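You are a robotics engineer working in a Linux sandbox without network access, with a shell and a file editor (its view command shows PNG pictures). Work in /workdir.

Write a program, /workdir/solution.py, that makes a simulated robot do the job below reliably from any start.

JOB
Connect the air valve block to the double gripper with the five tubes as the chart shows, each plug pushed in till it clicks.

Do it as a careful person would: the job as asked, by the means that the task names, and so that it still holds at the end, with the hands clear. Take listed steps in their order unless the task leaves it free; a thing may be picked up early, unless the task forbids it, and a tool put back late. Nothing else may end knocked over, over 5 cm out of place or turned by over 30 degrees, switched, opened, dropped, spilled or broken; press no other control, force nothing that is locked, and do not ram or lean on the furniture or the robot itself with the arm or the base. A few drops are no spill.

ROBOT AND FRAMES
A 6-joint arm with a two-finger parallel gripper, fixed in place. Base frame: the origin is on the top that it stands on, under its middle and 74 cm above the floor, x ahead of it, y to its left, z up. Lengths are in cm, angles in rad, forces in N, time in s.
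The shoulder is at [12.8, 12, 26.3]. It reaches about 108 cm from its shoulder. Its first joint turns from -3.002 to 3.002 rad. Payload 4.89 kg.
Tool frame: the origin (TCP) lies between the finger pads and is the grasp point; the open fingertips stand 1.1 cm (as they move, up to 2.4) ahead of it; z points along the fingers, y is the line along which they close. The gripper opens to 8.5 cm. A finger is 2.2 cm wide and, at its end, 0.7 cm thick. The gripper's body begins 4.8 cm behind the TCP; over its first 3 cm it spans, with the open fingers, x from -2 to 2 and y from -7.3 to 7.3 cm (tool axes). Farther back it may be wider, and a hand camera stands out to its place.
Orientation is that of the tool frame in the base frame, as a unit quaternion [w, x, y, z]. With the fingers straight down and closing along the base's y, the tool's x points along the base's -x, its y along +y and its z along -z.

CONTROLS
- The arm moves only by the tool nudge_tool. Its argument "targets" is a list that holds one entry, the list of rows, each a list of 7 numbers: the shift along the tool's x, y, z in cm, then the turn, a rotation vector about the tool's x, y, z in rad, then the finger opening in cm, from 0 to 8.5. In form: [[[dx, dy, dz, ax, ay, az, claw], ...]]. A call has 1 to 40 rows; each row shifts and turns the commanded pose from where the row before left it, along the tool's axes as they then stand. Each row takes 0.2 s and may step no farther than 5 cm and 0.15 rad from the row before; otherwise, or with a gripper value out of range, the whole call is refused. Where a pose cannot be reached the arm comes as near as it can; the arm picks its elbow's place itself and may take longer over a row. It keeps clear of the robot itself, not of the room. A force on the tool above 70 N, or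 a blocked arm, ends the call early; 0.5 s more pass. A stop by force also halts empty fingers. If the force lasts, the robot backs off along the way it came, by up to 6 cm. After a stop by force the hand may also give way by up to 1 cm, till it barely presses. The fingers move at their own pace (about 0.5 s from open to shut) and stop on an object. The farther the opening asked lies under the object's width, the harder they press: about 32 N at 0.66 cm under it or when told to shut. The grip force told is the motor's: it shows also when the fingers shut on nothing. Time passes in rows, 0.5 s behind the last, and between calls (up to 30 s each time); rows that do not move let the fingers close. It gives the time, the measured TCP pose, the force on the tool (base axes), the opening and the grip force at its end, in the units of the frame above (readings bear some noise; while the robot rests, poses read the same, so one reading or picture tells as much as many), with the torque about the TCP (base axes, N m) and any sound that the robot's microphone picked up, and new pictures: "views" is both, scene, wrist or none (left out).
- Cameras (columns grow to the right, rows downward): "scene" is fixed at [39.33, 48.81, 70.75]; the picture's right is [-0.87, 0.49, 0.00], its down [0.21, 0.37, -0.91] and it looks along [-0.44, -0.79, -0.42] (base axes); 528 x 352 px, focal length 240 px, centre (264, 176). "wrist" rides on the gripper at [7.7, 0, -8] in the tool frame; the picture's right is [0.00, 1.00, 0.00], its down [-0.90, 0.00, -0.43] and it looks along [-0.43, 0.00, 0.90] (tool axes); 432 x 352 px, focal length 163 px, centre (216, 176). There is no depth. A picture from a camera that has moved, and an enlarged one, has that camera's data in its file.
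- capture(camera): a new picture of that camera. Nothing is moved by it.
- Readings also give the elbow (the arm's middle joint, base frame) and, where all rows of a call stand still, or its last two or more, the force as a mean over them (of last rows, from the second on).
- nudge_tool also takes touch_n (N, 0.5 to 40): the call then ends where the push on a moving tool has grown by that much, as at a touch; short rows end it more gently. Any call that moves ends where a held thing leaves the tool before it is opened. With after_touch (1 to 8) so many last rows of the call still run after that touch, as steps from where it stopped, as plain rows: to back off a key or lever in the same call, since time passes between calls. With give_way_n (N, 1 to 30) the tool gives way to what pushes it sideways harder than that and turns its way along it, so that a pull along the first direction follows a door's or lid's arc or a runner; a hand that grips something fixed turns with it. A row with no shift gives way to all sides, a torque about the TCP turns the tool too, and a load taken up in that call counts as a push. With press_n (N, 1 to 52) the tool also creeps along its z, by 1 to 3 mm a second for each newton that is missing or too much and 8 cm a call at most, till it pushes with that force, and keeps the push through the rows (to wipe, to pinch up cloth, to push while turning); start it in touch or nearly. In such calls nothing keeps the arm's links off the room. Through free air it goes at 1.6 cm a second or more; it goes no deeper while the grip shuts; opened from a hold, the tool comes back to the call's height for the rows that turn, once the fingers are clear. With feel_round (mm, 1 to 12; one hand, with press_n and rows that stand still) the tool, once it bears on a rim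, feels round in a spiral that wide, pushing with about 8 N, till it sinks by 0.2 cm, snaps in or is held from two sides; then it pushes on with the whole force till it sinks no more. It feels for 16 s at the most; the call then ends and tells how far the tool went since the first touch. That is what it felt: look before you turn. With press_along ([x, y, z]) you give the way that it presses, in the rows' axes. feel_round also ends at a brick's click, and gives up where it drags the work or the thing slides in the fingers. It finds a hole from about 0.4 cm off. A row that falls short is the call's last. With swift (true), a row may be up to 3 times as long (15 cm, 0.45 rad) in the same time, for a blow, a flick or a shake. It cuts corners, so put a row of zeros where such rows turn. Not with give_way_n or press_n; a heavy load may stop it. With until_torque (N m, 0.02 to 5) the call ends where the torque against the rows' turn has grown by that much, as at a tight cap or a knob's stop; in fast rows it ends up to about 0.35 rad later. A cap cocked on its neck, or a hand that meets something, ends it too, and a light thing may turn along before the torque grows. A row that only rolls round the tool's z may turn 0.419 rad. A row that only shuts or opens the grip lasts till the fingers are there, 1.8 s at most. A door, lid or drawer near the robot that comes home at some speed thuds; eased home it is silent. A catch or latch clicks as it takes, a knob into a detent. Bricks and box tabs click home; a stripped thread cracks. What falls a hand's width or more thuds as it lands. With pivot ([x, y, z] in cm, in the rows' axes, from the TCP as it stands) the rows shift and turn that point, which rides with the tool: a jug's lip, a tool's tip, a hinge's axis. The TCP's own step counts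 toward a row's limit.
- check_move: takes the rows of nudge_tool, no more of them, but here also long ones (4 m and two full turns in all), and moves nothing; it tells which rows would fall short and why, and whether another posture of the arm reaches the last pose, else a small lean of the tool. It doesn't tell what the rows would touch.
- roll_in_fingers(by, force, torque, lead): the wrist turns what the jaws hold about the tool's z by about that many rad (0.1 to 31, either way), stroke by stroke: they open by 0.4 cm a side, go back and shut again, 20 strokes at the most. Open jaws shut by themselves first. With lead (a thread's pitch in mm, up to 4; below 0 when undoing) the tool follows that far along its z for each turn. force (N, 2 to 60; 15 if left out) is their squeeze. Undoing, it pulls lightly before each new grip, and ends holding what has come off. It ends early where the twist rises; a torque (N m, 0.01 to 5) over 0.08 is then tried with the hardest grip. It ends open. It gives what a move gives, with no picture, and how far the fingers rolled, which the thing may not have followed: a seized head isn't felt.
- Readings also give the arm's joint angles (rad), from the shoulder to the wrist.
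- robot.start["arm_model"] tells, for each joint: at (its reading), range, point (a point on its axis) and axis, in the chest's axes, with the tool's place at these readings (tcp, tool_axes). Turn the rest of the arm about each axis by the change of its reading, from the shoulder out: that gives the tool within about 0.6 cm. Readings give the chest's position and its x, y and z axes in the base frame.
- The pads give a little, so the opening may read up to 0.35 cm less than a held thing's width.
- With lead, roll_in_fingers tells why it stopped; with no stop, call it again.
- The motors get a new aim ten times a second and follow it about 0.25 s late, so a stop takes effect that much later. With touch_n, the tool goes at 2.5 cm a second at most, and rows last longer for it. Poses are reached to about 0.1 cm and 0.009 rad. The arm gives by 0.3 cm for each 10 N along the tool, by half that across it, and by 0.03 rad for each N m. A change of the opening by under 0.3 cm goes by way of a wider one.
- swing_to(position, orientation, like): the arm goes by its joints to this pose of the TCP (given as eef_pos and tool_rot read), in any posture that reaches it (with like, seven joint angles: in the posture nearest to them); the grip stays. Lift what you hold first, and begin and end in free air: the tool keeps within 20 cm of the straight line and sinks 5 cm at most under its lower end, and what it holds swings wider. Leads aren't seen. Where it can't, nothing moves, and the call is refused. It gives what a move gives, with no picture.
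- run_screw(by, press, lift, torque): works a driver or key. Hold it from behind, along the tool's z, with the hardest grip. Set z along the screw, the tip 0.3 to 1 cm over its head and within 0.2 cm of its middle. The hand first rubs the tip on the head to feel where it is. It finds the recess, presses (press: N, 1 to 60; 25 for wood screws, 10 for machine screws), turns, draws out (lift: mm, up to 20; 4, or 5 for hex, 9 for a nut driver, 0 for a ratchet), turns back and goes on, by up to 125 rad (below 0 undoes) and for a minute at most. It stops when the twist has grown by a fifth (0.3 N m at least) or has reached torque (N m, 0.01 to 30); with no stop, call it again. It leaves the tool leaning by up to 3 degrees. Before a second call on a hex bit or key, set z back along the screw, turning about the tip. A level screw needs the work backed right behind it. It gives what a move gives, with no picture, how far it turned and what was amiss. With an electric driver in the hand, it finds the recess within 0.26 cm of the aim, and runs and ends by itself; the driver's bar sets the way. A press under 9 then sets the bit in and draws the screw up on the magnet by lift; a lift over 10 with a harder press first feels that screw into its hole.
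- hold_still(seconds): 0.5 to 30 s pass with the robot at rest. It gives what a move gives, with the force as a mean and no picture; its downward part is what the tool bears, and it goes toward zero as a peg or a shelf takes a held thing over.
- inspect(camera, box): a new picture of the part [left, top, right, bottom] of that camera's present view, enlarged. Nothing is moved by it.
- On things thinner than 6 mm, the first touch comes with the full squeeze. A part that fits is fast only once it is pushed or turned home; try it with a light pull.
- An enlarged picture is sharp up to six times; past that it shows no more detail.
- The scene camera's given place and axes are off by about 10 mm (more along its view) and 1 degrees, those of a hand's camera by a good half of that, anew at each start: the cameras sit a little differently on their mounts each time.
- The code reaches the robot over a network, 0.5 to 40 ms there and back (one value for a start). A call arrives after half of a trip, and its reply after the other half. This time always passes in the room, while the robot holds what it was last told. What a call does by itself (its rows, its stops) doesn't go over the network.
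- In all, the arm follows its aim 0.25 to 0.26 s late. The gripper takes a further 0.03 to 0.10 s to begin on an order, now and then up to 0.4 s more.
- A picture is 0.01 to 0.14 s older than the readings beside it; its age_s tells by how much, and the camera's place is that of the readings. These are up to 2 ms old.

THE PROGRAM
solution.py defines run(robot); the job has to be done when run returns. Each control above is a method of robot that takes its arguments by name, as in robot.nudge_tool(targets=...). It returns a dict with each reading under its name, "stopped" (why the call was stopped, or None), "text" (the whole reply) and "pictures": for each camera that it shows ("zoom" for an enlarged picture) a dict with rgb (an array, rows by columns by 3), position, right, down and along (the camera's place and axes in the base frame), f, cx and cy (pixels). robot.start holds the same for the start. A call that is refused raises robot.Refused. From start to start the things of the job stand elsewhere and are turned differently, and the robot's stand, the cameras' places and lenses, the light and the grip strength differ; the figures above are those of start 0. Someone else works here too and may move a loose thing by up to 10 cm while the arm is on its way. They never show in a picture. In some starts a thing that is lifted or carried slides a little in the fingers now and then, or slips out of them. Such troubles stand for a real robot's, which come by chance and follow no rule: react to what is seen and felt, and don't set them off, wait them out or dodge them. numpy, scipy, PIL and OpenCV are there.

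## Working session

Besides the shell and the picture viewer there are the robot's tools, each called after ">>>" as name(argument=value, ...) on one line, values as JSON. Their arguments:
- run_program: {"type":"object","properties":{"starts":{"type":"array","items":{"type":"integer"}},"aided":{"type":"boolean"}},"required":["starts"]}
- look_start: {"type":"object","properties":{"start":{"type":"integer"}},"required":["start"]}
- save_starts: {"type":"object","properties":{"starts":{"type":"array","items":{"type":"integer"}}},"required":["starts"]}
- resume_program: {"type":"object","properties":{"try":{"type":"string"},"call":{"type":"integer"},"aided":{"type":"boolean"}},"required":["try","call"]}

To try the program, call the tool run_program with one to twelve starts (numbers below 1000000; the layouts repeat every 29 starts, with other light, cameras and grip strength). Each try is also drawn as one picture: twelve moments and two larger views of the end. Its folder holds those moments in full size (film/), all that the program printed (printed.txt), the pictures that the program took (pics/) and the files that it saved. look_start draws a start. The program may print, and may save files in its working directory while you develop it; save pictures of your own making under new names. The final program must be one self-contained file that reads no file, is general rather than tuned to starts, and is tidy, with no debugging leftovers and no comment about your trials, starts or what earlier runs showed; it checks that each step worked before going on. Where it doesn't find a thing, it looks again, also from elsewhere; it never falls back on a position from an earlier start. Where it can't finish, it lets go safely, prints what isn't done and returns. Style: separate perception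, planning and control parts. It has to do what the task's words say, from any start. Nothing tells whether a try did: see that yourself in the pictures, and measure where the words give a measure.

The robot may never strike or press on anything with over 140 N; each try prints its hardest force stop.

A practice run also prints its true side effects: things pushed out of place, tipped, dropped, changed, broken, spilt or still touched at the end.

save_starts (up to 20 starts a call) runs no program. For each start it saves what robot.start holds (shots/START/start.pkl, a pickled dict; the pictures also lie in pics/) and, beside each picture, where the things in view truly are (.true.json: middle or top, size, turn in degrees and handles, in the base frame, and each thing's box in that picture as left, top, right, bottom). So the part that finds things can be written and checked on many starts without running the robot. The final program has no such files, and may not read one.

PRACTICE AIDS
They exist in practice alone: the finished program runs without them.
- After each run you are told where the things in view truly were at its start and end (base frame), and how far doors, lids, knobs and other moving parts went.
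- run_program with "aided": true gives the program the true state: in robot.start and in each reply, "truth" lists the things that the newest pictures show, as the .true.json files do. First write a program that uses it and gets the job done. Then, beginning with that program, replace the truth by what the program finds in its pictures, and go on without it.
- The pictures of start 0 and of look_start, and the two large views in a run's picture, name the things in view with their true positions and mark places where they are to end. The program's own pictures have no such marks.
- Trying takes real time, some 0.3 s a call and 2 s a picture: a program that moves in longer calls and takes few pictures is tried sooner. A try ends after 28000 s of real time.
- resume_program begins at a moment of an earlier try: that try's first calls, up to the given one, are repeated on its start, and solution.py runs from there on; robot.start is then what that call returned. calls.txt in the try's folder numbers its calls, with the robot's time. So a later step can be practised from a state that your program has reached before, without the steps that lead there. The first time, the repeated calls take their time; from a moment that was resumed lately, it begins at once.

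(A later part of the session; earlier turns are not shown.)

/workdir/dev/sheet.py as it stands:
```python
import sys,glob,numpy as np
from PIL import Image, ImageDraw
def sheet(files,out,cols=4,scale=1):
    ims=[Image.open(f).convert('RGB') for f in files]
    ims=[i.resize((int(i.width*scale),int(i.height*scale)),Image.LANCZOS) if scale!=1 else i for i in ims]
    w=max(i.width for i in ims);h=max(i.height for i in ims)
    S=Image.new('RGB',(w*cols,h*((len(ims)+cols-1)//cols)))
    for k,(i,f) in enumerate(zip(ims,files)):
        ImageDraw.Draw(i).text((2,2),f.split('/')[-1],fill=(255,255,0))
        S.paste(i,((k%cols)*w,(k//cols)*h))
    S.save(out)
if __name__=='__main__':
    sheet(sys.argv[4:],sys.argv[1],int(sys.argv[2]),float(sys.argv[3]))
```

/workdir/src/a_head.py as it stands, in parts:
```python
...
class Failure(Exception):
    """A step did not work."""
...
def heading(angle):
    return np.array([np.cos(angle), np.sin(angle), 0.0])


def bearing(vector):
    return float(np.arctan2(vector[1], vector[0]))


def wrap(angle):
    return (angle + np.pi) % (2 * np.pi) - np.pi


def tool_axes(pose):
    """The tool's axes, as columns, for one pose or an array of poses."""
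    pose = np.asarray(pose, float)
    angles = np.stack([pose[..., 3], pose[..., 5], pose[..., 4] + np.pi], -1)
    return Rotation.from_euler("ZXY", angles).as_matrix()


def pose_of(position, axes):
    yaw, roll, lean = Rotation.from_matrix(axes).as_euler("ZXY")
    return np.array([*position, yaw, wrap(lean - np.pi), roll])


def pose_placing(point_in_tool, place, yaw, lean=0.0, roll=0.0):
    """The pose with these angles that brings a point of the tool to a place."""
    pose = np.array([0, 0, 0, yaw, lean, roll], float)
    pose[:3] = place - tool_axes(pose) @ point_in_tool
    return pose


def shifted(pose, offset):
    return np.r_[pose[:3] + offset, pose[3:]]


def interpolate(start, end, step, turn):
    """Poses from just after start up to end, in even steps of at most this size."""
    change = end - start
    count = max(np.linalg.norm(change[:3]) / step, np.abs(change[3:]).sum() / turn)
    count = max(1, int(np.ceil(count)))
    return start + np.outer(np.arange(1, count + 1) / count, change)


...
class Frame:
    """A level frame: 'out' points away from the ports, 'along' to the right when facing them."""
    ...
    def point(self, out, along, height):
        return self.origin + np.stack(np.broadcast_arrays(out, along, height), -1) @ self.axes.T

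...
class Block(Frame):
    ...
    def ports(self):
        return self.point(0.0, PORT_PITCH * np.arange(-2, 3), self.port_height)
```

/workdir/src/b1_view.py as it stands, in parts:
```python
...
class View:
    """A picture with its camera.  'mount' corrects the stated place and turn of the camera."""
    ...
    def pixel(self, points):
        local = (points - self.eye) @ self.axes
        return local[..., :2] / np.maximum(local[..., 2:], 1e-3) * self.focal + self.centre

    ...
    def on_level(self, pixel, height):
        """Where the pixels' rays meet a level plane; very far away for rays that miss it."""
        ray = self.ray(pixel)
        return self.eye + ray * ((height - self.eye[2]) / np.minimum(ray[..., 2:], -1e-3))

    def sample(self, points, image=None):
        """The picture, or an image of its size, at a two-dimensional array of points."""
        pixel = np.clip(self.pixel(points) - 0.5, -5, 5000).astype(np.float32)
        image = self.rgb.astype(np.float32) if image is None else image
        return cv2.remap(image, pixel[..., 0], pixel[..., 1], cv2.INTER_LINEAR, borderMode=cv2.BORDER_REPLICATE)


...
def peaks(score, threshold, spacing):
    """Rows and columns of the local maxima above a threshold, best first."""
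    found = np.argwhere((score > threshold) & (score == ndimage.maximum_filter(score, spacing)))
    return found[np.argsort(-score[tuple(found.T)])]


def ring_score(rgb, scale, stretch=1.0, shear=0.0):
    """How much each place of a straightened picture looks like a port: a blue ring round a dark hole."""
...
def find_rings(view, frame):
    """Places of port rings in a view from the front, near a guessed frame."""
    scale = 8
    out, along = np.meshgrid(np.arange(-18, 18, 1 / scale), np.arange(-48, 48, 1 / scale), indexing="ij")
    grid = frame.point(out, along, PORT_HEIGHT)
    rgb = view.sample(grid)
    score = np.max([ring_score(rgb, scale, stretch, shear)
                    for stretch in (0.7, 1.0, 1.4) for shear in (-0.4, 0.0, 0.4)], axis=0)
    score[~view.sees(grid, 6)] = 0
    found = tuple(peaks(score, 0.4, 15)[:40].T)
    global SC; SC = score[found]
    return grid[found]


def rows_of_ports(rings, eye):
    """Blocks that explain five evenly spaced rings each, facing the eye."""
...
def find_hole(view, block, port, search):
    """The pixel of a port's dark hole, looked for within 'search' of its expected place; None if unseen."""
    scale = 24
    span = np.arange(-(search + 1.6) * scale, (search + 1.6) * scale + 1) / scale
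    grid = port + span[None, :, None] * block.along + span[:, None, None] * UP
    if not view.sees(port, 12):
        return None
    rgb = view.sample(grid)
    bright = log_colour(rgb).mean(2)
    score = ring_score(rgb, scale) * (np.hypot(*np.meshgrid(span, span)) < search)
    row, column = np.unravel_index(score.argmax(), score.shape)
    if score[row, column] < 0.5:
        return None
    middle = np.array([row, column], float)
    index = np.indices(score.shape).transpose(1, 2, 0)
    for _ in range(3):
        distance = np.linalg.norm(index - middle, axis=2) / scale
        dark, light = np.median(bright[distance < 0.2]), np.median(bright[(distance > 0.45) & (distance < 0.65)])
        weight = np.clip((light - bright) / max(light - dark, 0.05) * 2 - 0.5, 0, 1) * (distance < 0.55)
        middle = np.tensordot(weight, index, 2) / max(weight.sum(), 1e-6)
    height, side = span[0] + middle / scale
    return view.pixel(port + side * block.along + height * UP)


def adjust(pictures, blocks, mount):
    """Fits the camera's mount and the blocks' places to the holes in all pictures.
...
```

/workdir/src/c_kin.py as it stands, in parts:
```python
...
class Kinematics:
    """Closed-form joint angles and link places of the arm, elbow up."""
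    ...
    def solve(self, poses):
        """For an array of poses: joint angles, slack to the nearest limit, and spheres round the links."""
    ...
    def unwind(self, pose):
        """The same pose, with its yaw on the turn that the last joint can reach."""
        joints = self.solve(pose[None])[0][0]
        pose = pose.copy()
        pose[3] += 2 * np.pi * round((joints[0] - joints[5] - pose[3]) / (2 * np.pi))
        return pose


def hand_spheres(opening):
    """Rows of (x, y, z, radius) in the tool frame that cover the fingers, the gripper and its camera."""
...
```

```bash
cd /workdir; sed -i 's/peaks(score, 0.4, 15)\[:40\]/peaks(score, 1.0, 15)[:30]/; /global SC/d; s/if score\[row, column\] < 0.5:/if score[row, column] < 1.0:/' src/b1_view.py
cat > src/d_cell.py <<'EOF'


class Workcell:
    """What the arm must keep clear of, and routes that do so."""

    def __init__(self, start):
        self.kinematics = Kinematics(start)
        self.boxes = []
        self.ways_out = UP * 0
        camera = start["pictures"]["wrist"]
        w, x, y, z = start["tool_rot"]
        axes = Rotation.from_quat([x, y, z, w]).as_matrix()
        self.eye_in_tool = (np.array(camera["position"]) - start["eef_pos"]) @ axes
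        self.camera_tilt = float(np.arccos(camera["along"] @ axes[:, 2]))

    def set_unexplored(self):
        """Before anything is found, everything up to the chart's height counts as occupied."""
        self.boxes = [(Frame(np.zeros(3), 0.0), (-200, -200, 0), (200, 200, 27))]

    def set_guess(self, work):
        self.boxes = [(work, (-60, -80, 0), (9, 80, 22)), (work, (-60, -80, 0), (-10, 80, 27))]
        self.ways_out = work.out

    def set_blocks(self, work, blocks, heights):
        self.boxes = [(work, (-60, -60, 0), (-21, 25, 27)), (work, (-60, -60, 0), (-12, 25, 13))]
        self.ways_out = work.out
        for block, height in zip(blocks, heights):
            self.boxes += [(block, (-BLOCK_DEPTH, -BLOCK_HALF, 0), (0, BLOCK_HALF, BLOCK_HEIGHT)),
                           (block, (-BLOCK_DEPTH, -BLOCK_HALF - 1.9, 0), (0, BLOCK_HALF + 1.9, 0.55)),
                           (block, (-BLOCK_DEPTH, -BLOCK_HALF + 0.7, 0), (-2.4, BLOCK_HALF - 0.7, height))]

    def distance(self, points):
        """How far points are from the fixed things on the table."""
        nearest = np.full(points.shape[:-1], np.inf)
        for frame, low, high in self.boxes:
            local = frame.local(points)
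            beyond = np.maximum(np.array(low) - local, local - np.array(high))
            nearest = np.minimum(nearest, np.linalg.norm(np.maximum(beyond, 0), axis=-1) + np.minimum(beyond.max(-1), 0))
        return nearest

    def margin(self, poses, opening):
        """For each pose the room (cm) left round the hand and arm; negative where it cannot be taken."""
        poses = np.atleast_2d(poses)
        joints, slack, links, link_radii = self.kinematics.solve(poses)
        spheres = hand_spheres(opening)
        hand = poses[:, None, :3] + np.einsum("nij,kj->nki", tool_axes(poses), spheres[:, :3])
        bulky = spheres[:, 3] > 1.2
        body = np.concatenate([hand[:, bulky], links[:, -8:]], 1)
        body_radii = np.r_[spheres[bulky, 3], link_radii[-8:]]
        column = self.kinematics.base + np.outer([-16, -8, 0], UP)
        trunk = np.concatenate([links[:, :7], np.broadcast_to(column, (len(poses), 3, 3))], 1)
        trunk_radii = np.r_[link_radii[:7], 8.0, 7.0, 7.0]

        def gap(first, first_radii, second, second_radii):
            apart = np.linalg.norm(first[:, :, None] - second[:, None], axis=3)
            return (apart - first_radii[:, None] - second_radii).min((1, 2))

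        room = np.min([
            (self.distance(hand) - spheres[:, 3]).min(1),
            (self.distance(links[:, 7:]) - link_radii[7:]).min(1) - 1.0,
            (hand[:, bulky, 2] - spheres[bulky, 3]).min(1),
            (links[..., 2] - link_radii).min(1) - 3.0,
            gap(np.concatenate([body, links[:, 14:21]], 1), np.r_[body_radii, link_radii[14:21]], trunk, trunk_radii) - 1.0,
            gap(hand[:, bulky], spheres[bulky, 3], links[:, 7:17], link_radii[7:17]) - 0.5], axis=0)
        wound = np.abs(joints[:, 0] - joints[:, 5] - poses[:, 3]) > np.pi / 2
        return np.where((slack < 0.04) | wound, -10.0, room)

    def route(self, start, goal, opening, room=1.0):
        """Via poses from start to goal, the goal included; None if no way is found."""
        ends = self.margin([start, goal], opening)
        if ends[1] < 0:
            return None
        for outward, rise in itertools.product((0, 6, 14), (None, 0, 5, 11, 18, 26)):
            vias = []
            if rise is not None:
                height = max(start[2], goal[2]) + rise
                vias = [shifted(pose, outward * self.ways_out + (height - pose[2]) * UP) for pose in (start, goal)]
            elif outward:
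                continue
            stops = [start, *vias, goal]
            path = np.concatenate([interpolate(a, b, 1.5, 0.08) for a, b in zip(stops, stops[1:])])
            from_ends = np.linalg.norm(path[:, None, :3] - np.array([start[:3], goal[:3]]), axis=2)
            needed = np.minimum(room, (ends - 0.15 + 0.1 * from_ends).min(1))
            if (self.margin(path, opening) >= needed).all():
                return stops[1:]
        return None

    def view_poses(self, eye, target, facing=None, sides=(1, -1)):
        """Poses that put the camera at 'eye' with the target in the part of its picture above the fingers."""
        toward = target - eye
        facing = bearing(toward) if facing is None else facing
        slant = np.arctan2(toward @ heading(facing), -toward[2])
        for side, above in itertools.product(sides, (0.35, 0.2, 0.5)):
            yaw = facing + (np.pi if side > 0 else 0.0)
            yield self.kinematics.unwind(pose_placing(self.eye_in_tool, eye, yaw, self.camera_tilt + side * slant - above))
EOF
cat > src/f_arm.py <<'EOF'


# ----------------------------------------------------------------------------- control

class Arm:
    """Moves the hand through poses and keeps track of the commanded and the measured one."""

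    def __init__(self, robot, cell):
        self.robot, self.cell = robot, cell
        self.opening = WIDE_OPEN
        self.mount = np.zeros(6)
        self.read(robot.start)
        self.commanded = self.pose.copy()

    def read(self, reply):
        self.reply = reply
        w, x, y, z = reply["tool_rot"]
        self.axes = Rotation.from_quat([x, y, z, w]).as_matrix()
        self.pose = self.cell.kinematics.unwind(pose_of(reply["eef_pos"], self.axes))
        self.position = self.pose[:3]
        self.force = np.array(reply.get("mean force", reply["force"]), float)
        self.width = reply["grip_width"]

    def heard(self, *sounds):
        return any(line.startswith("heard") and sound in line for line in self.reply["text"].splitlines() for sound in sounds)

    def move(self, *stops, opening=None, step=3.0, turn=0.13, rest=0, **options):
        """Goes through the poses on straight lines.  True if the move was made in full."""
        self.opening = self.opening if opening is None else float(opening)
        stops = [self.commanded, *stops]
        path = np.concatenate([[stops[0]]] + [interpolate(a, b, step, turn) for a, b in zip(stops, stops[1:])])
        path = np.concatenate([path] + [path[-1:]] * rest)
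        for first in range(0, len(path) - 1, 40):
            part = path[first:first + 41]
            axes = tool_axes(part)
            shifts = np.einsum("nji,nj->ni", axes[:-1], np.diff(part[:, :3], axis=0))
            turns = Rotation.from_matrix(axes[:-1].transpose(0, 2, 1) @ axes[1:]).as_rotvec()
            rows = np.column_stack([shifts, turns, np.full(len(shifts), self.opening)])
            self.read(self.robot.nudge_tool(targets=[rows.tolist()], **options))
            if self.reply["stopped"] or "out of reach" in self.reply["text"]:
                self.commanded = self.pose.copy()
                return False
            self.commanded = part[-1].copy()
        if np.linalg.norm(self.position - self.commanded[:3]) > 0.7 + 0.03 * np.linalg.norm(self.force):
            self.commanded = self.pose.copy()
            return False
        return True

    def shift(self, offset, **options):
        return self.move(shifted(self.commanded, offset), **options)

    def grip(self, opening):
        self.move(self.commanded, opening=opening)

    def travel(self, goal, opening=None, **options):
        """Goes to a pose by a free route.  False, with no move, if there is none."""
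        route = self.cell.route(self.commanded, goal, max(self.width, opening or 0), **options)
        if route is None:
            return False
        if not self.move(*route, opening=opening, rest=1):
            raise Failure("a move was cut short: " + str(self.reply["stopped"] or "out of reach"))
        return True

    def camera(self):
        """The wrist camera as it stands now, without a picture."""
        first = self.robot.start["pictures"]["wrist"]
        w, x, y, z = self.robot.start["tool_rot"]
        turn = self.axes @ Rotation.from_quat([x, y, z, w]).as_matrix().T
        now = {name: turn @ first[name] for name in ("right", "down", "along")}
        return View({**first, **now, "position": self.position + self.axes @ self.cell.eye_in_tool}, self.mount)

    def look(self, points, most=6.0):
        """A picture of the wrist camera, enlarged as far as these points allow."""
        camera = self.camera()
        pixels = np.clip(camera.pixel(np.reshape(points, (-1, 3))), 0, camera.size)
        low, high = pixels.min(0), pixels.max(0)
        size = camera.size * min(1.0, max(((high - low) / camera.size).max(), 1 / most))
        corner = np.clip((low + high - size) / 2, 0, camera.size - size)
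        box = [int(v) for v in (*corner, *np.minimum(np.ceil(corner + size), camera.size))]
        return View(self.robot.inspect(camera="wrist", box=box)["pictures"]["zoom"], self.mount)
EOF
cat > dev/hook_collect.py <<'EOF'

import pickle,time
def run(robot):
    np.set_printoptions(precision=2,suppress=True,linewidth=200)
    D={'start':robot.start,'scene':[],'search':[],'cal':[],'chart':[],'top':[]}
    try: collect(robot,D)
    finally: pickle.dump(D,open('data.pkl','wb'))
def collect(robot,D):
    cell=Workcell(robot.start);arm=Arm(robot,cell)
    v=View(robot.start['pictures']['scene'])
    for i in range(3):
        for j in range(3):
            box=[176*i,117*j,176*i+176,117*j+118]
            px=np.stack(np.meshgrid(np.linspace(box[0],box[2],12),np.linspace(box[1],box[3],12)),-1)
            X=v.on_level(px,0);r=np.linalg.norm(X[...,:2]-cell.kinematics.base[:2],axis=-1)
            if ((r<90)&(r>20)&(X[...,0]>10)).mean()>.1: D['scene'].append(robot.inspect(camera='scene',box=box)['pictures']['zoom'])
    T=[t for t in robot.start['truth'] if 'air tube' in t['name']]
    c=np.mean([t['centre'] for t in T],0)*[1,1,0]
    E=np.array([p for t in T for p in np.array(t['corners'])-t['centre']])[:,:2];d=np.linalg.svd(E)[2][0]
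    ang=bearing(d)+np.pi/2
    if heading(ang)@(c-cell.kinematics.base)<0: ang-=np.pi
    work=Frame(c-11*heading(ang),wrap(ang));cell.set_guess(work);D['guess']=(work.origin,work.angle)
    def goview(eye,target,opening=None,**k):
        for pose in cell.view_poses(eye,target,**k):
            if arm.travel(pose,opening): return True
        print('no view',eye,target);return False
    goview(work.point(20,0,38),work.point(0,0,4.75))
    blocks=[]
    for s in (-15,15):
        v=arm.look(work.point([-8,8,-8,8],[s-22,s-22,s+22,s+22],4.75));D['search'].append(v.picture)
        for b in rows_of_ports(find_rings(v,work),v.eye):
            if all(np.linalg.norm(b.origin-o.origin)>10 for o in blocks): blocks.append(b)
    print(len(blocks),'blocks')
    blocks.sort(key=lambda b:b.origin@work.along)
    work=Frame((blocks[0].origin+blocks[1].origin)/2,bearing(blocks[1].origin-blocks[0].origin)-np.pi/2)
    cell.set_blocks(work,blocks,[22,22])
    def front(b): return b.point([0,0,0,0],[-11.5,11.5,-11.5,11.5],[2,2,9,9])
    for k,side,o,a,z in ((0,1,14,7,19),(1,1,13,-8,17),(1,-1,17,4,19),(0,-1,12,-3,15)):
        b=blocks[k]
        if goview(b.point(o,a,z),b.point(0,0,4.75),sides=(side,)): D['cal'].append(arm.look(front(b)).picture)
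    blocks,arm.mount,e=adjust(D['cal'],blocks,arm.mount)
    work=Frame((blocks[0].origin+blocks[1].origin)/2,bearing(blocks[1].origin-blocks[0].origin)-np.pi/2)
    cell.set_blocks(work,blocks,[14.5,22])
    D['blocks']=[(b.origin,b.angle,b.port_height) for b in blocks];D['mount']=arm.mount
    print('blocks',D['blocks'],'mount',arm.mount*[1,1,1,100,100,100],len(e),e.mean(),e.max())
    if goview(work.point(14,-15,34),work.point(-29,-18,13)):
        v=arm.look(work.point(-29,[-48,12,-48,12],[0,0,27,27]));D['chart'].append(v.picture)
    D['truth']=[]
    for a in (-32,0,32):
        if goview(work.point(12,a,32),work.point(12,a,0),facing=work.angle+np.pi):
            v=arm.look(work.point([-4,26,-4,26],[a-19,a-19,a+19,a+19],0));D['top'].append(v.picture)
    D['truth']=robot.capture(camera='scene')['truth']
EOF
cat > dev/mk.sh <<'EOF'
#!/bin/sh
cd /workdir; cat src/*.py > dev/lib.py; cat dev/lib.py $1 > solution.py; python3 -m py_compile solution.py
EOF
chmod +x dev/mk.sh; dev/mk.sh dev/hook_collect.py
```

```text
(no output)
```

>>> run_program(starts=[13,5], aided=true)

```text
start 13: the program crashed; ended at 5 s after 7 calls; force stops 0; side effects: none; picture: runs/007_start13/film.png
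truly, at the start (base frame, cm): blue air tube middle [57.2, -20.8, 0.4]; blue tube plug middle [81.4, -39.5, 0.7], turned 52.0 degrees; blue tube plug middle [33.7, -2.0, 0.7], turned -152.0 degrees; red air tube middle [47.4, -9.8, 0.3]; red tube plug middle [65.8, -34.4, 0.7], turned -144.0 degrees; red tube plug middle [29.2, 15.0, 0.7], turned 34.0 degrees; green air tube middle [56.6, -12.2, 0.3]; green tube plug middle [78.6, -33.7, 0.7], turned 46.0 degrees; green tube plug middle [36.3, 10.7, 0.7], turned -148.0 degrees; yellow air tube middle [35.8, -5.6, 0.3]; yellow tube plug middle [58.1, -26.7, 0.7], turned 46.0 degrees; yellow tube plug middle [13.5, 15.6, 0.7], turned -134.0 degrees; black air tube middle [48.7, -3.8, 0.4]; black tube plug middle [65.6, -28.8, 0.7], turned 40.0 degrees; black tube plug middle [30.8, 20.4, 0.7], turned -132.0 degrees
truly, at the end (base frame, cm): blue air tube middle [57.2, -20.8, 0.4]; blue tube plug middle [81.4, -39.5, 0.7], turned 52.0 degrees; blue tube plug middle [33.7, -2.0, 0.7], turned -152.0 degrees; red air tube middle [47.4, -9.8, 0.3]; red tube plug middle [65.8, -34.4, 0.7], turned -144.0 degrees; red tube plug middle [29.2, 15.0, 0.7], turned 34.0 degrees; green air tube middle [56.6, -12.2, 0.3]; green tube plug middle [78.6, -33.7, 0.7], turned 46.0 degrees; green tube plug middle [36.3, 10.7, 0.7], turned -148.0 degrees; yellow air tube middle [35.8, -5.6, 0.3]; yellow tube plug middle [58.1, -26.7, 0.7], turned 46.0 degrees; yellow tube plug middle [13.5, 15.6, 0.7], turned -134.0 degrees; black air tube middle [48.7, -3.8, 0.4]; black tube plug middle [65.6, -28.8, 0.7], turned 40.0 degrees; black tube plug middle [30.8, 20.4, 0.7], turned -132.0 degrees
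0 blocks
Traceback (most recent call last):
  File "solution.py", line 544, in run
    try: collect(robot,D)
         ~~~~~~~^^^^^^^^^
  File "solution.py", line 573, in collect
    work=Frame((blocks[0].origin+blocks[1].origin)/2,bearing(blocks[1].origin-blocks[0].origin)-np.pi/2)
                ~~~~~~^^^
IndexError: list index out of range

start 5: the program crashed; ended at 6 s after 7 calls; force stops 0; side effects: none; picture: runs/007_start5/film.png
truly, at the start (base frame, cm): blue air tube middle [44.0, -50.7, 0.3]; blue tube plug middle [43.7, -81.4, 0.7], turned -1.0 degrees; blue tube plug middle [44.3, -19.9, 0.7], turned 179.0 degrees; red air tube middle [39.7, -40.3, 0.3]; red tube plug middle [40.2, -71.1, 0.7], turned 1.0 degrees; red tube plug middle [39.1, -9.6, 0.7], turned -179.0 degrees; green air tube middle [26.5, -38.1, 0.3]; green tube plug middle [27.2, -68.8, 0.7], turned 3.0 degrees; green tube plug middle [25.9, -7.3, 0.7], turned 1.0 degrees; yellow air tube middle [35.7, -27.8, 0.3]; yellow tube plug middle [32.7, -58.4, 0.7], turned -5.0 degrees; yellow tube plug middle [38.4, 2.8, 0.7], turned 175.0 degrees; black air tube middle [30.2, -46.7, 0.3]; black tube plug middle [33.2, -77.3, 0.7], turned 7.0 degrees; black tube plug middle [27.2, -16.1, 0.7], turned 6.0 degrees; air line chart middle [-6.9, -61.8, 13.3], turned 78.0 degrees
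truly, at the end (base frame, cm): blue air tube middle [44.0, -50.7, 0.3]; blue tube plug middle [43.7, -81.4, 0.7], turned -1.0 degrees; blue tube plug middle [44.3, -19.9, 0.7], turned 179.0 degrees; red air tube middle [39.7, -40.3, 0.3]; red tube plug middle [40.2, -71.1, 0.7], turned 1.0 degrees; red tube plug middle [39.1, -9.6, 0.7], turned -179.0 degrees; green air tube middle [26.5, -38.1, 0.3]; green tube plug middle [27.2, -68.8, 0.7], turned 3.0 degrees; green tube plug middle [25.9, -7.3, 0.7], turned 1.0 degrees; yellow air tube middle [35.7, -27.8, 0.3]; yellow tube plug middle [32.7, -58.4, 0.7], turned -5.0 degrees; yellow tube plug middle [38.4, 2.8, 0.7], turned 175.0 degrees; black air tube middle [30.2, -46.7, 0.3]; black tube plug middle [33.2, -77.3, 0.7], turned 7.0 degrees; black tube plug middle [27.2, -16.1, 0.7], turned 6.0 degrees
1 blocks
Traceback (most recent call last):
  File "solution.py", line 544, in run
    try: collect(robot,D)
         ~~~~~~~^^^^^^^^^
  File "solution.py", line 573, in collect
    work=Frame((blocks[0].origin+blocks[1].origin)/2,bearing(blocks[1].origin-blocks[0].origin)-np.pi/2)
                                 ~~~~~~^^^
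IndexError: list index out of range
```

```bash
cd /workdir; python3 dev/sheet.py pics/a.png 4 1 $(ls runs/007_start13/pics/*zoom.png | tail -2) $(ls runs/007_start5/pics/*zoom.png | tail -2); ls runs/007*/pics/*.png | wc -l; cat runs/007_start5/pics/*zoom.json | tail -c 420
```

```text
16
9.5, "cy": -173.0, "age_s": 0.134}{"position": [44.33, -40.7, 37.88], "right": [-0.0048, 1.0, 0.0016], "down": [0.9815, 0.005, -0.1917], "along": [-0.1917, 0.0007, -0.9815], "f": 339.8, "cx": 362.8, "cy": 297.8, "age_s": 0.129}{"position": [44.32, -40.71, 37.89], "right": [-0.0049, 1.0, 0.0014], "down": [0.9815, 0.005, -0.1914], "along": [-0.1914, 0.0004, -0.9816], "f": 339.8, "cx": 70.2, "cy": 297.8, "age_s": 0.125}
```

View /workdir/pics/a.png

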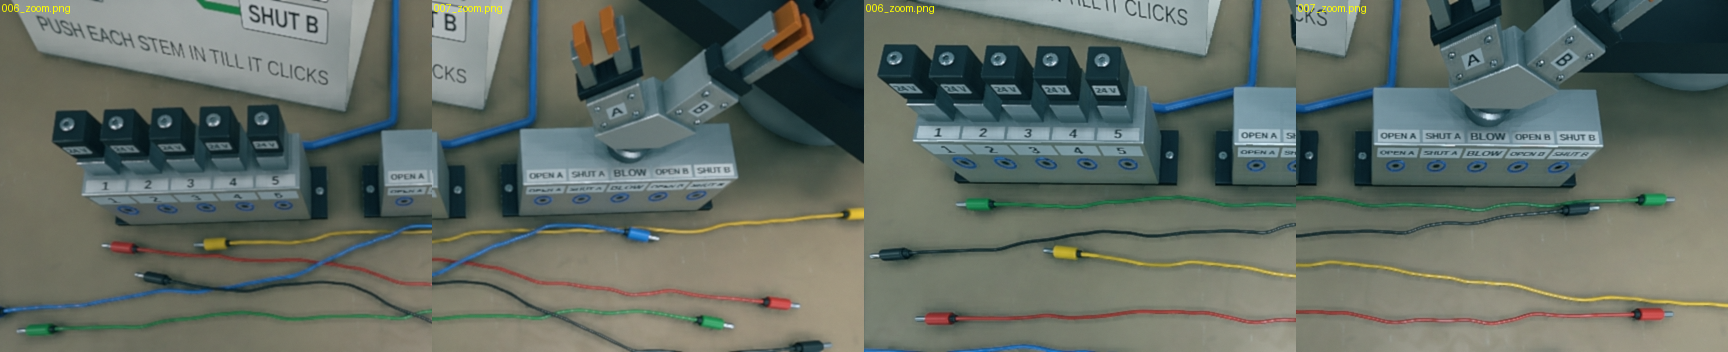

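```bash
cd /workdir; python3 - <<'EOF'
s=open('dev/hook_collect.py').read()
s=s.replace("    goview(work.point(20,0,38),work.point(0,0,4.75))\n","")
s=s.replace("        v=arm.look(work.point([-8,8,-8,8],[s-22,s-22,s+22,s+22],4.75))","        goview(work.point(27,s*.7,25),work.point(0,s,4.75),sides=(-1,1))\n        v=arm.look(work.point(0,[s-19,s+19],4.75))")
open('dev/hook_collect.py','w').write(s)
EOF
sed -i 's/peaks(score, 1.0, 15)\[:30\]/peaks(score, 0.6, 15)[:20]/' src/b1_view.py
dev/mk.sh dev/hook_collect.py
```

```text
(no output)
```

>>> run_program(starts=[13,5], aided=true)

```text
start 13: the program ran to its end; ended at 52 s after 25 calls; force stops 0; side effects: none; picture: runs/008_start13/film.png
truly, at the start (base frame, cm): blue air tube middle [57.2, -20.8, 0.4]; blue tube plug middle [81.4, -39.5, 0.7], turned 52.0 degrees; blue tube plug middle [33.7, -2.0, 0.7], turned -152.0 degrees; red air tube middle [47.4, -9.8, 0.3]; red tube plug middle [65.8, -34.4, 0.7], turned -144.0 degrees; red tube plug middle [29.2, 15.0, 0.7], turned 34.0 degrees; green air tube middle [56.6, -12.2, 0.3]; green tube plug middle [78.6, -33.7, 0.7], turned 46.0 degrees; green tube plug middle [36.3, 10.7, 0.7], turned -148.0 degrees; yellow air tube middle [35.8, -5.6, 0.3]; yellow tube plug middle [58.1, -26.7, 0.7], turned 46.0 degrees; yellow tube plug middle [13.5, 15.6, 0.7], turned -134.0 degrees; black air tube middle [48.7, -3.8, 0.4]; black tube plug middle [65.6, -28.8, 0.7], turned 40.0 degrees; black tube plug middle [30.8, 20.4, 0.7], turned -132.0 degrees
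truly, at the end (base frame, cm): blue air tube middle [57.2, -20.8, 0.4]; blue tube plug middle [33.7, -2.0, 0.7], turned -152.0 degrees; red air tube middle [47.4, -9.8, 0.3]; red tube plug middle [29.2, 15.0, 0.7], turned 34.0 degrees; green air tube middle [56.6, -12.2, 0.3]; green tube plug middle [36.3, 10.7, 0.7], turned -148.0 degrees; yellow air tube middle [35.8, -5.6, 0.3]; yellow tube plug middle [13.5, 15.6, 0.7], turned -134.0 degrees; black air tube middle [48.7, -3.8, 0.4]; black tube plug middle [30.8, 20.4, 0.7], turned -132.0 degrees
2 blocks
no view [48.79 -3.47 17.  ] [33.92 -6.93  4.75]
blocks [(array([ 55.51, -27.96,   0.  ]), np.float64(0.7848694968059896), np.float64(4.681297484832542)), (array([34.32, -6.74,  0.  ]), np.float64(0.782623439245477), np.float64(4.681297484832542))] mount [-0.06 -0.11 -1.4  -1.07  0.11  0.22] 30 0.0032874398612659974 0.011053854779108231

start 5: the program ran to its end; ended at 52 s after 25 calls; force stops 0; side effects: none; picture: runs/008_start5/film.png
truly, at the start (base frame, cm): blue air tube middle [44.0, -50.7, 0.3]; blue tube plug middle [43.7, -81.4, 0.7], turned -1.0 degrees; blue tube plug middle [44.3, -19.9, 0.7], turned 179.0 degrees; red air tube middle [39.7, -40.3, 0.3]; red tube plug middle [40.2, -71.1, 0.7], turned 1.0 degrees; red tube plug middle [39.1, -9.6, 0.7], turned -179.0 degrees; green air tube middle [26.5, -38.1, 0.3]; green tube plug middle [27.2, -68.8, 0.7], turned 3.0 degrees; green tube plug middle [25.9, -7.3, 0.7], turned 1.0 degrees; yellow air tube middle [35.7, -27.8, 0.3]; yellow tube plug middle [32.7, -58.4, 0.7], turned -5.0 degrees; yellow tube plug middle [38.4, 2.8, 0.7], turned 175.0 degrees; black air tube middle [30.2, -46.7, 0.3]; black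 tube plug middle [33.2, -77.3, 0.7], turned 7.0 degrees; black tube plug middle [27.2, -16.1, 0.7], turned 6.0 degrees; air line chart middle [-6.9, -61.8, 13.3], turned 78.0 degrees
truly, at the end (base frame, cm): blue air tube middle [44.0, -50.7, 0.3]; blue tube plug middle [43.7, -81.4, 0.7], turned -1.0 degrees; blue tube plug middle [44.3, -19.9, 0.7], turned 179.0 degrees; red air tube middle [39.7, -40.3, 0.3]; red tube plug middle [40.2, -71.1, 0.7], turned 1.0 degrees; red tube plug middle [39.1, -9.6, 0.7], turned -179.0 degrees; green air tube middle [26.5, -38.1, 0.3]; green tube plug middle [27.2, -68.8, 0.7], turned 3.0 degrees; green tube plug middle [25.9, -7.3, 0.7], turned 1.0 degrees; yellow air tube middle [35.7, -27.8, 0.3]; yellow tube plug middle [32.7, -58.4, 0.7], turned -5.0 degrees; yellow tube plug middle [38.4, 2.8, 0.7], turned 175.0 degrees; black air tube middle [30.2, -46.7, 0.3]; black tube plug middle [33.2, -77.3, 0.7], turned 7.0 degrees; black tube plug middle [27.2, -16.1, 0.7], turned 6.0 degrees
2 blocks
no view [ 39.2  -36.95  17.  ] [ 26.27 -28.84   4.75]
blocks [(array([ 25.79, -58.84,   0.  ]), np.float64(-7.148149198484985e-05), np.float64(4.752110786870037)), (array([ 25.6 , -28.29,   0.  ]), np.float64(-0.0036552337984232285), np.float64(4.752110786870037))] mount [ 0.03 -0.03  0.08 -1.18 -0.06 -0.28] 20 0.0026751918307219243 0.005659356158367639
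```

```bash
cd /workdir; python3 dev/sheet.py pics/a.png 5 .8 $(ls runs/008_start13/pics/*zoom.png | tail -10) $(ls runs/008_start5/pics/*zoom.png | tail -10)
```

```text
(no output)
```

View /workdir/pics/a.png

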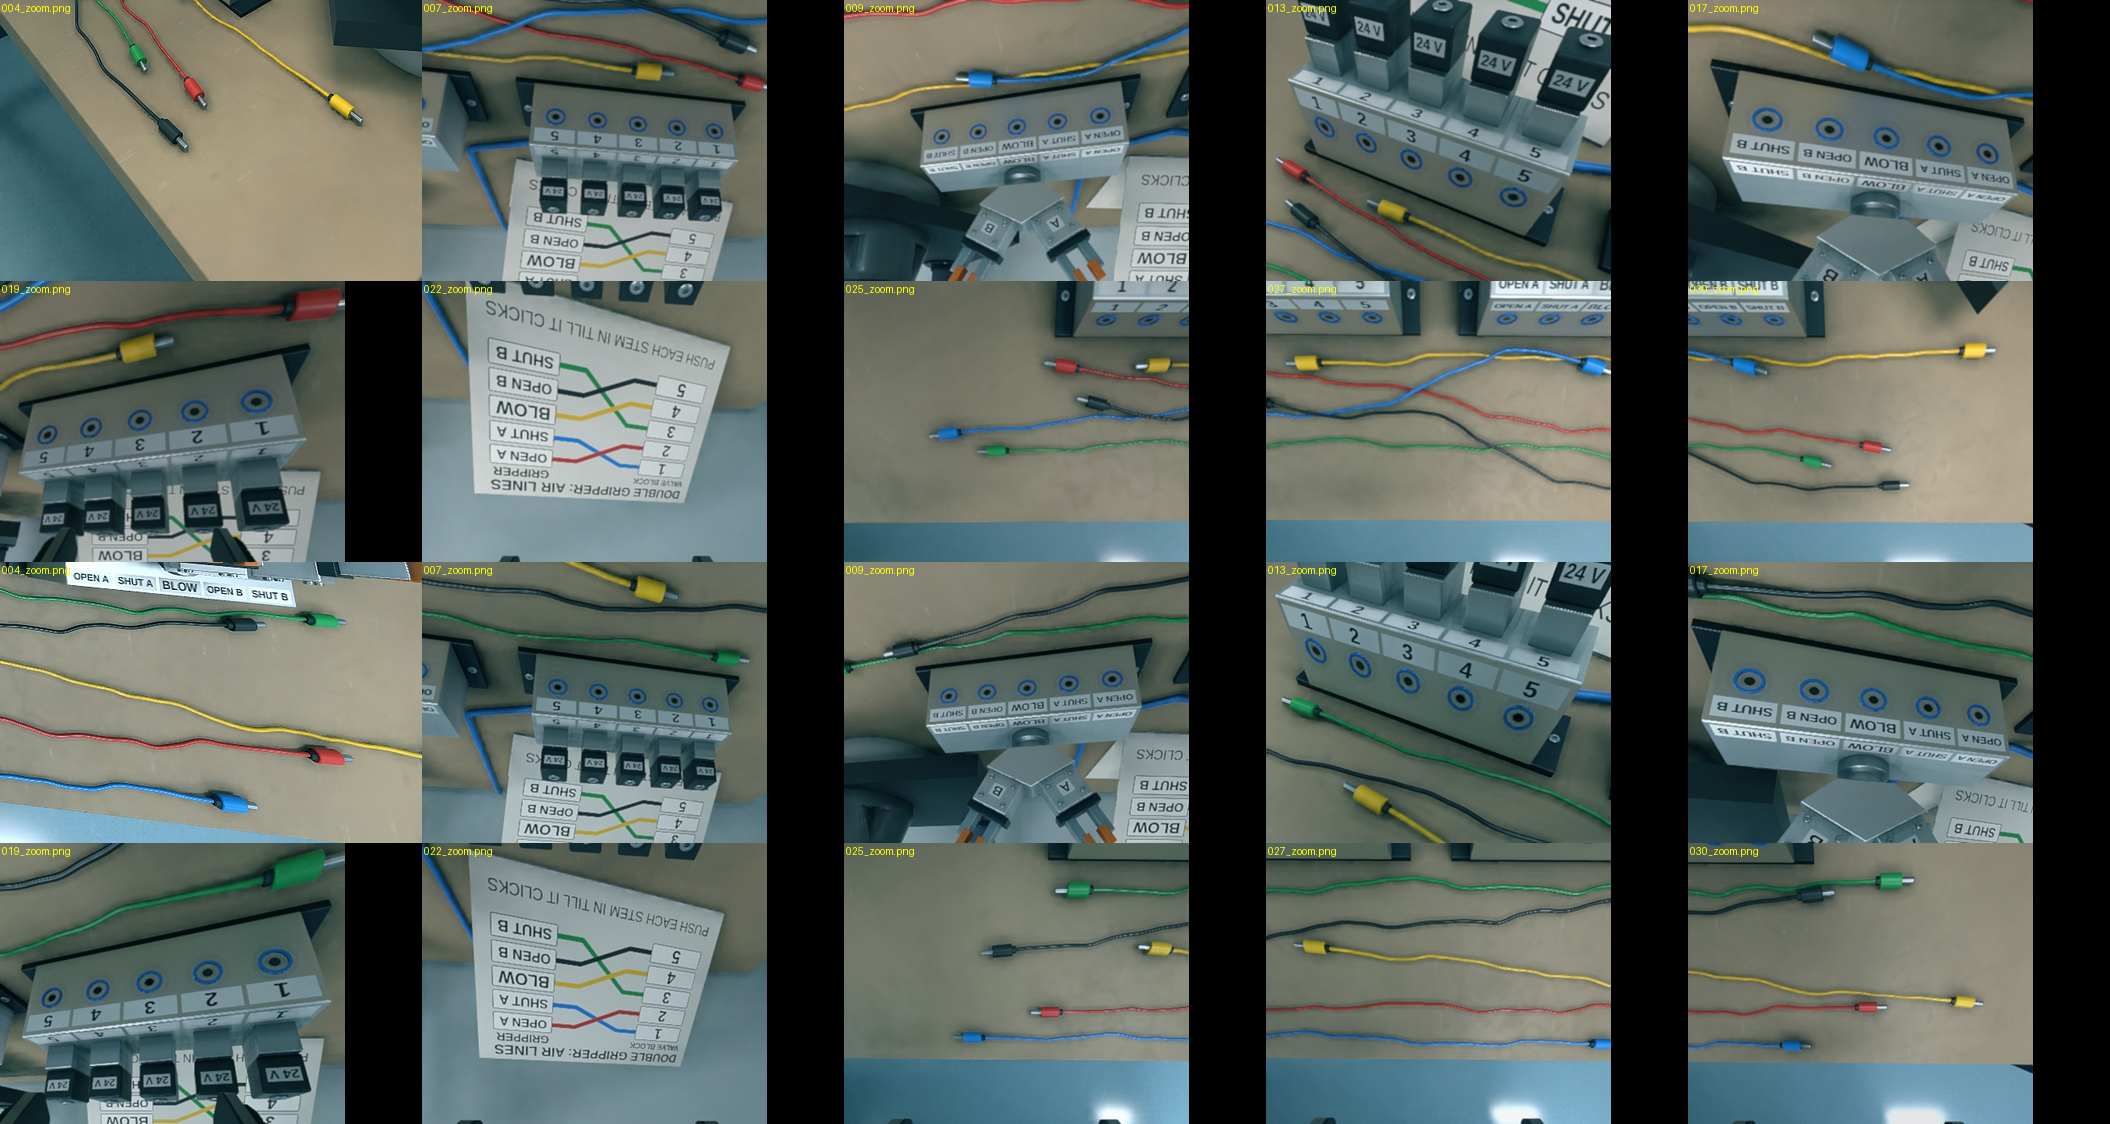

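```bash
cd /workdir; cat > dev/t8.py <<'EOF'
exec(open('dev/lib.py').read())
import pickle,time
np.set_printoptions(precision=2,suppress=True,linewidth=200)
D=pickle.load(open('runs/008_start5/data.pkl','rb'));cell=Workcell(D['start'])
work=Frame(*D['guess']);blocks=[]
for P in D['search']:
    v=View(P);blocks+=rows_of_ports(find_rings(v,work),v.eye)
print(blocks)
work=Frame((blocks[0].origin+blocks[1].origin)/2,bearing(blocks[1].origin-blocks[0].origin)-np.pi/2)
cell.set_blocks(work,blocks,[22,22]);b=blocks[1]
for p in cell.view_poses(b.point(13,-8,17),b.point(0,0,4.75),sides=(1,)): print(p,cell.margin(p,8.5),cell.kinematics.solve(p[None])[:2])
b=blocks[0];p0=next(cell.view_poses(b.point(14,7,19),b.point(0,0,4.75),sides=(1,)));print(p0,cell.margin(p0,8.5));print(cell.margin(interpolate(p0,p,2,.1),8.5))
for P in D['cal']:
    v=View(P);print([None if h is None else (h-v.pixel(p)).round(0) for b in blocks for p in b.ports() for h in [find_hole(v,b,p,1.9)]])
EOF
python3 dev/t8.py
```

```text
[Block(origin=array([ 26.26, -58.21,   0.  ]), angle=-0.0016125210814976754, port_height=4.75), Block(origin=array([ 26.27, -28.84,   0.  ]), angle=-0.009130326428055113, port_height=4.75)]
[ 37.18 -35.69   6.21  -0.56   0.99   0.  ] [5.65] (array([[-0.97,  0.84,  1.5 ,  1.38,  1.91, -0.23]]), array([0.64]))
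[ 35.84 -34.84   6.69  -0.56   1.14   0.  ] [4.77] (array([[-0.97,  0.89,  1.44,  1.23,  1.94, -0.18]]), array([0.63]))
[ 38.57 -36.56   5.98  -0.56   0.84   0.  ] [6.75] (array([[-0.97,  0.78,  1.56,  1.54,  1.87, -0.28]]), array([0.66]))
[ 38.74 -51.99   8.09   0.46   0.93   0.  ] [1.64]
[1.   0.71 0.75 1.1  1.67 2.39 3.21 4.08 4.98 5.89 6.8  6.75]
[None, None, None, None, None, None, None, None, None, None]
[None, None, None, None, None, array([-12.,   0.]), array([-12.,   1.]), array([-12.,   1.]), array([-11.,   2.]), array([-10.,   2.])]
[array([12.,  1.]), array([12.,  1.]), array([12.,  0.]), array([12., -0.]), array([12., -0.]), None, None, None, None, None]
```

```bash
cd /workdir; cat >> dev/t8.py <<'EOF'
print(cell.route(p0,p,8.5))
v=View(D['cal'][0]);b=blocks[0];sp=np.arange(-4,4,1/24);sa=np.arange(-13,13,1/24)
g=b.ports()[2]+sa[None,:,None]*b.along-sp[:,None,None]*UP;rgb=v.sample(g);sc=ring_score(rgb,24);print([(tuple(p),sc[tuple(p)].round(2)) for p in peaks(sc,.2,30)][:6])
cv2.imwrite('pics/a.png',cv2.resize(rgb,None,fx=2,fy=2)[...,::-1])
EOF
python3 dev/t8.py | tail -2
```

```text
None
[((np.int64(37), np.int64(395)), np.float32(4.07)), ((np.int64(37), np.int64(487)), np.float32(4.02)), ((np.int64(36), np.int64(303)), np.float32(3.66)), ((np.int64(35), np.int64(120)), np.float32(3.56)), ((np.int64(35), np.int64(212)), np.float32(3.32))][ WARN:0@4.176] global loadsave.cpp:1063 imwrite_ Unsupported depth image for selected encoder is fallbacked to CV_8U.
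```

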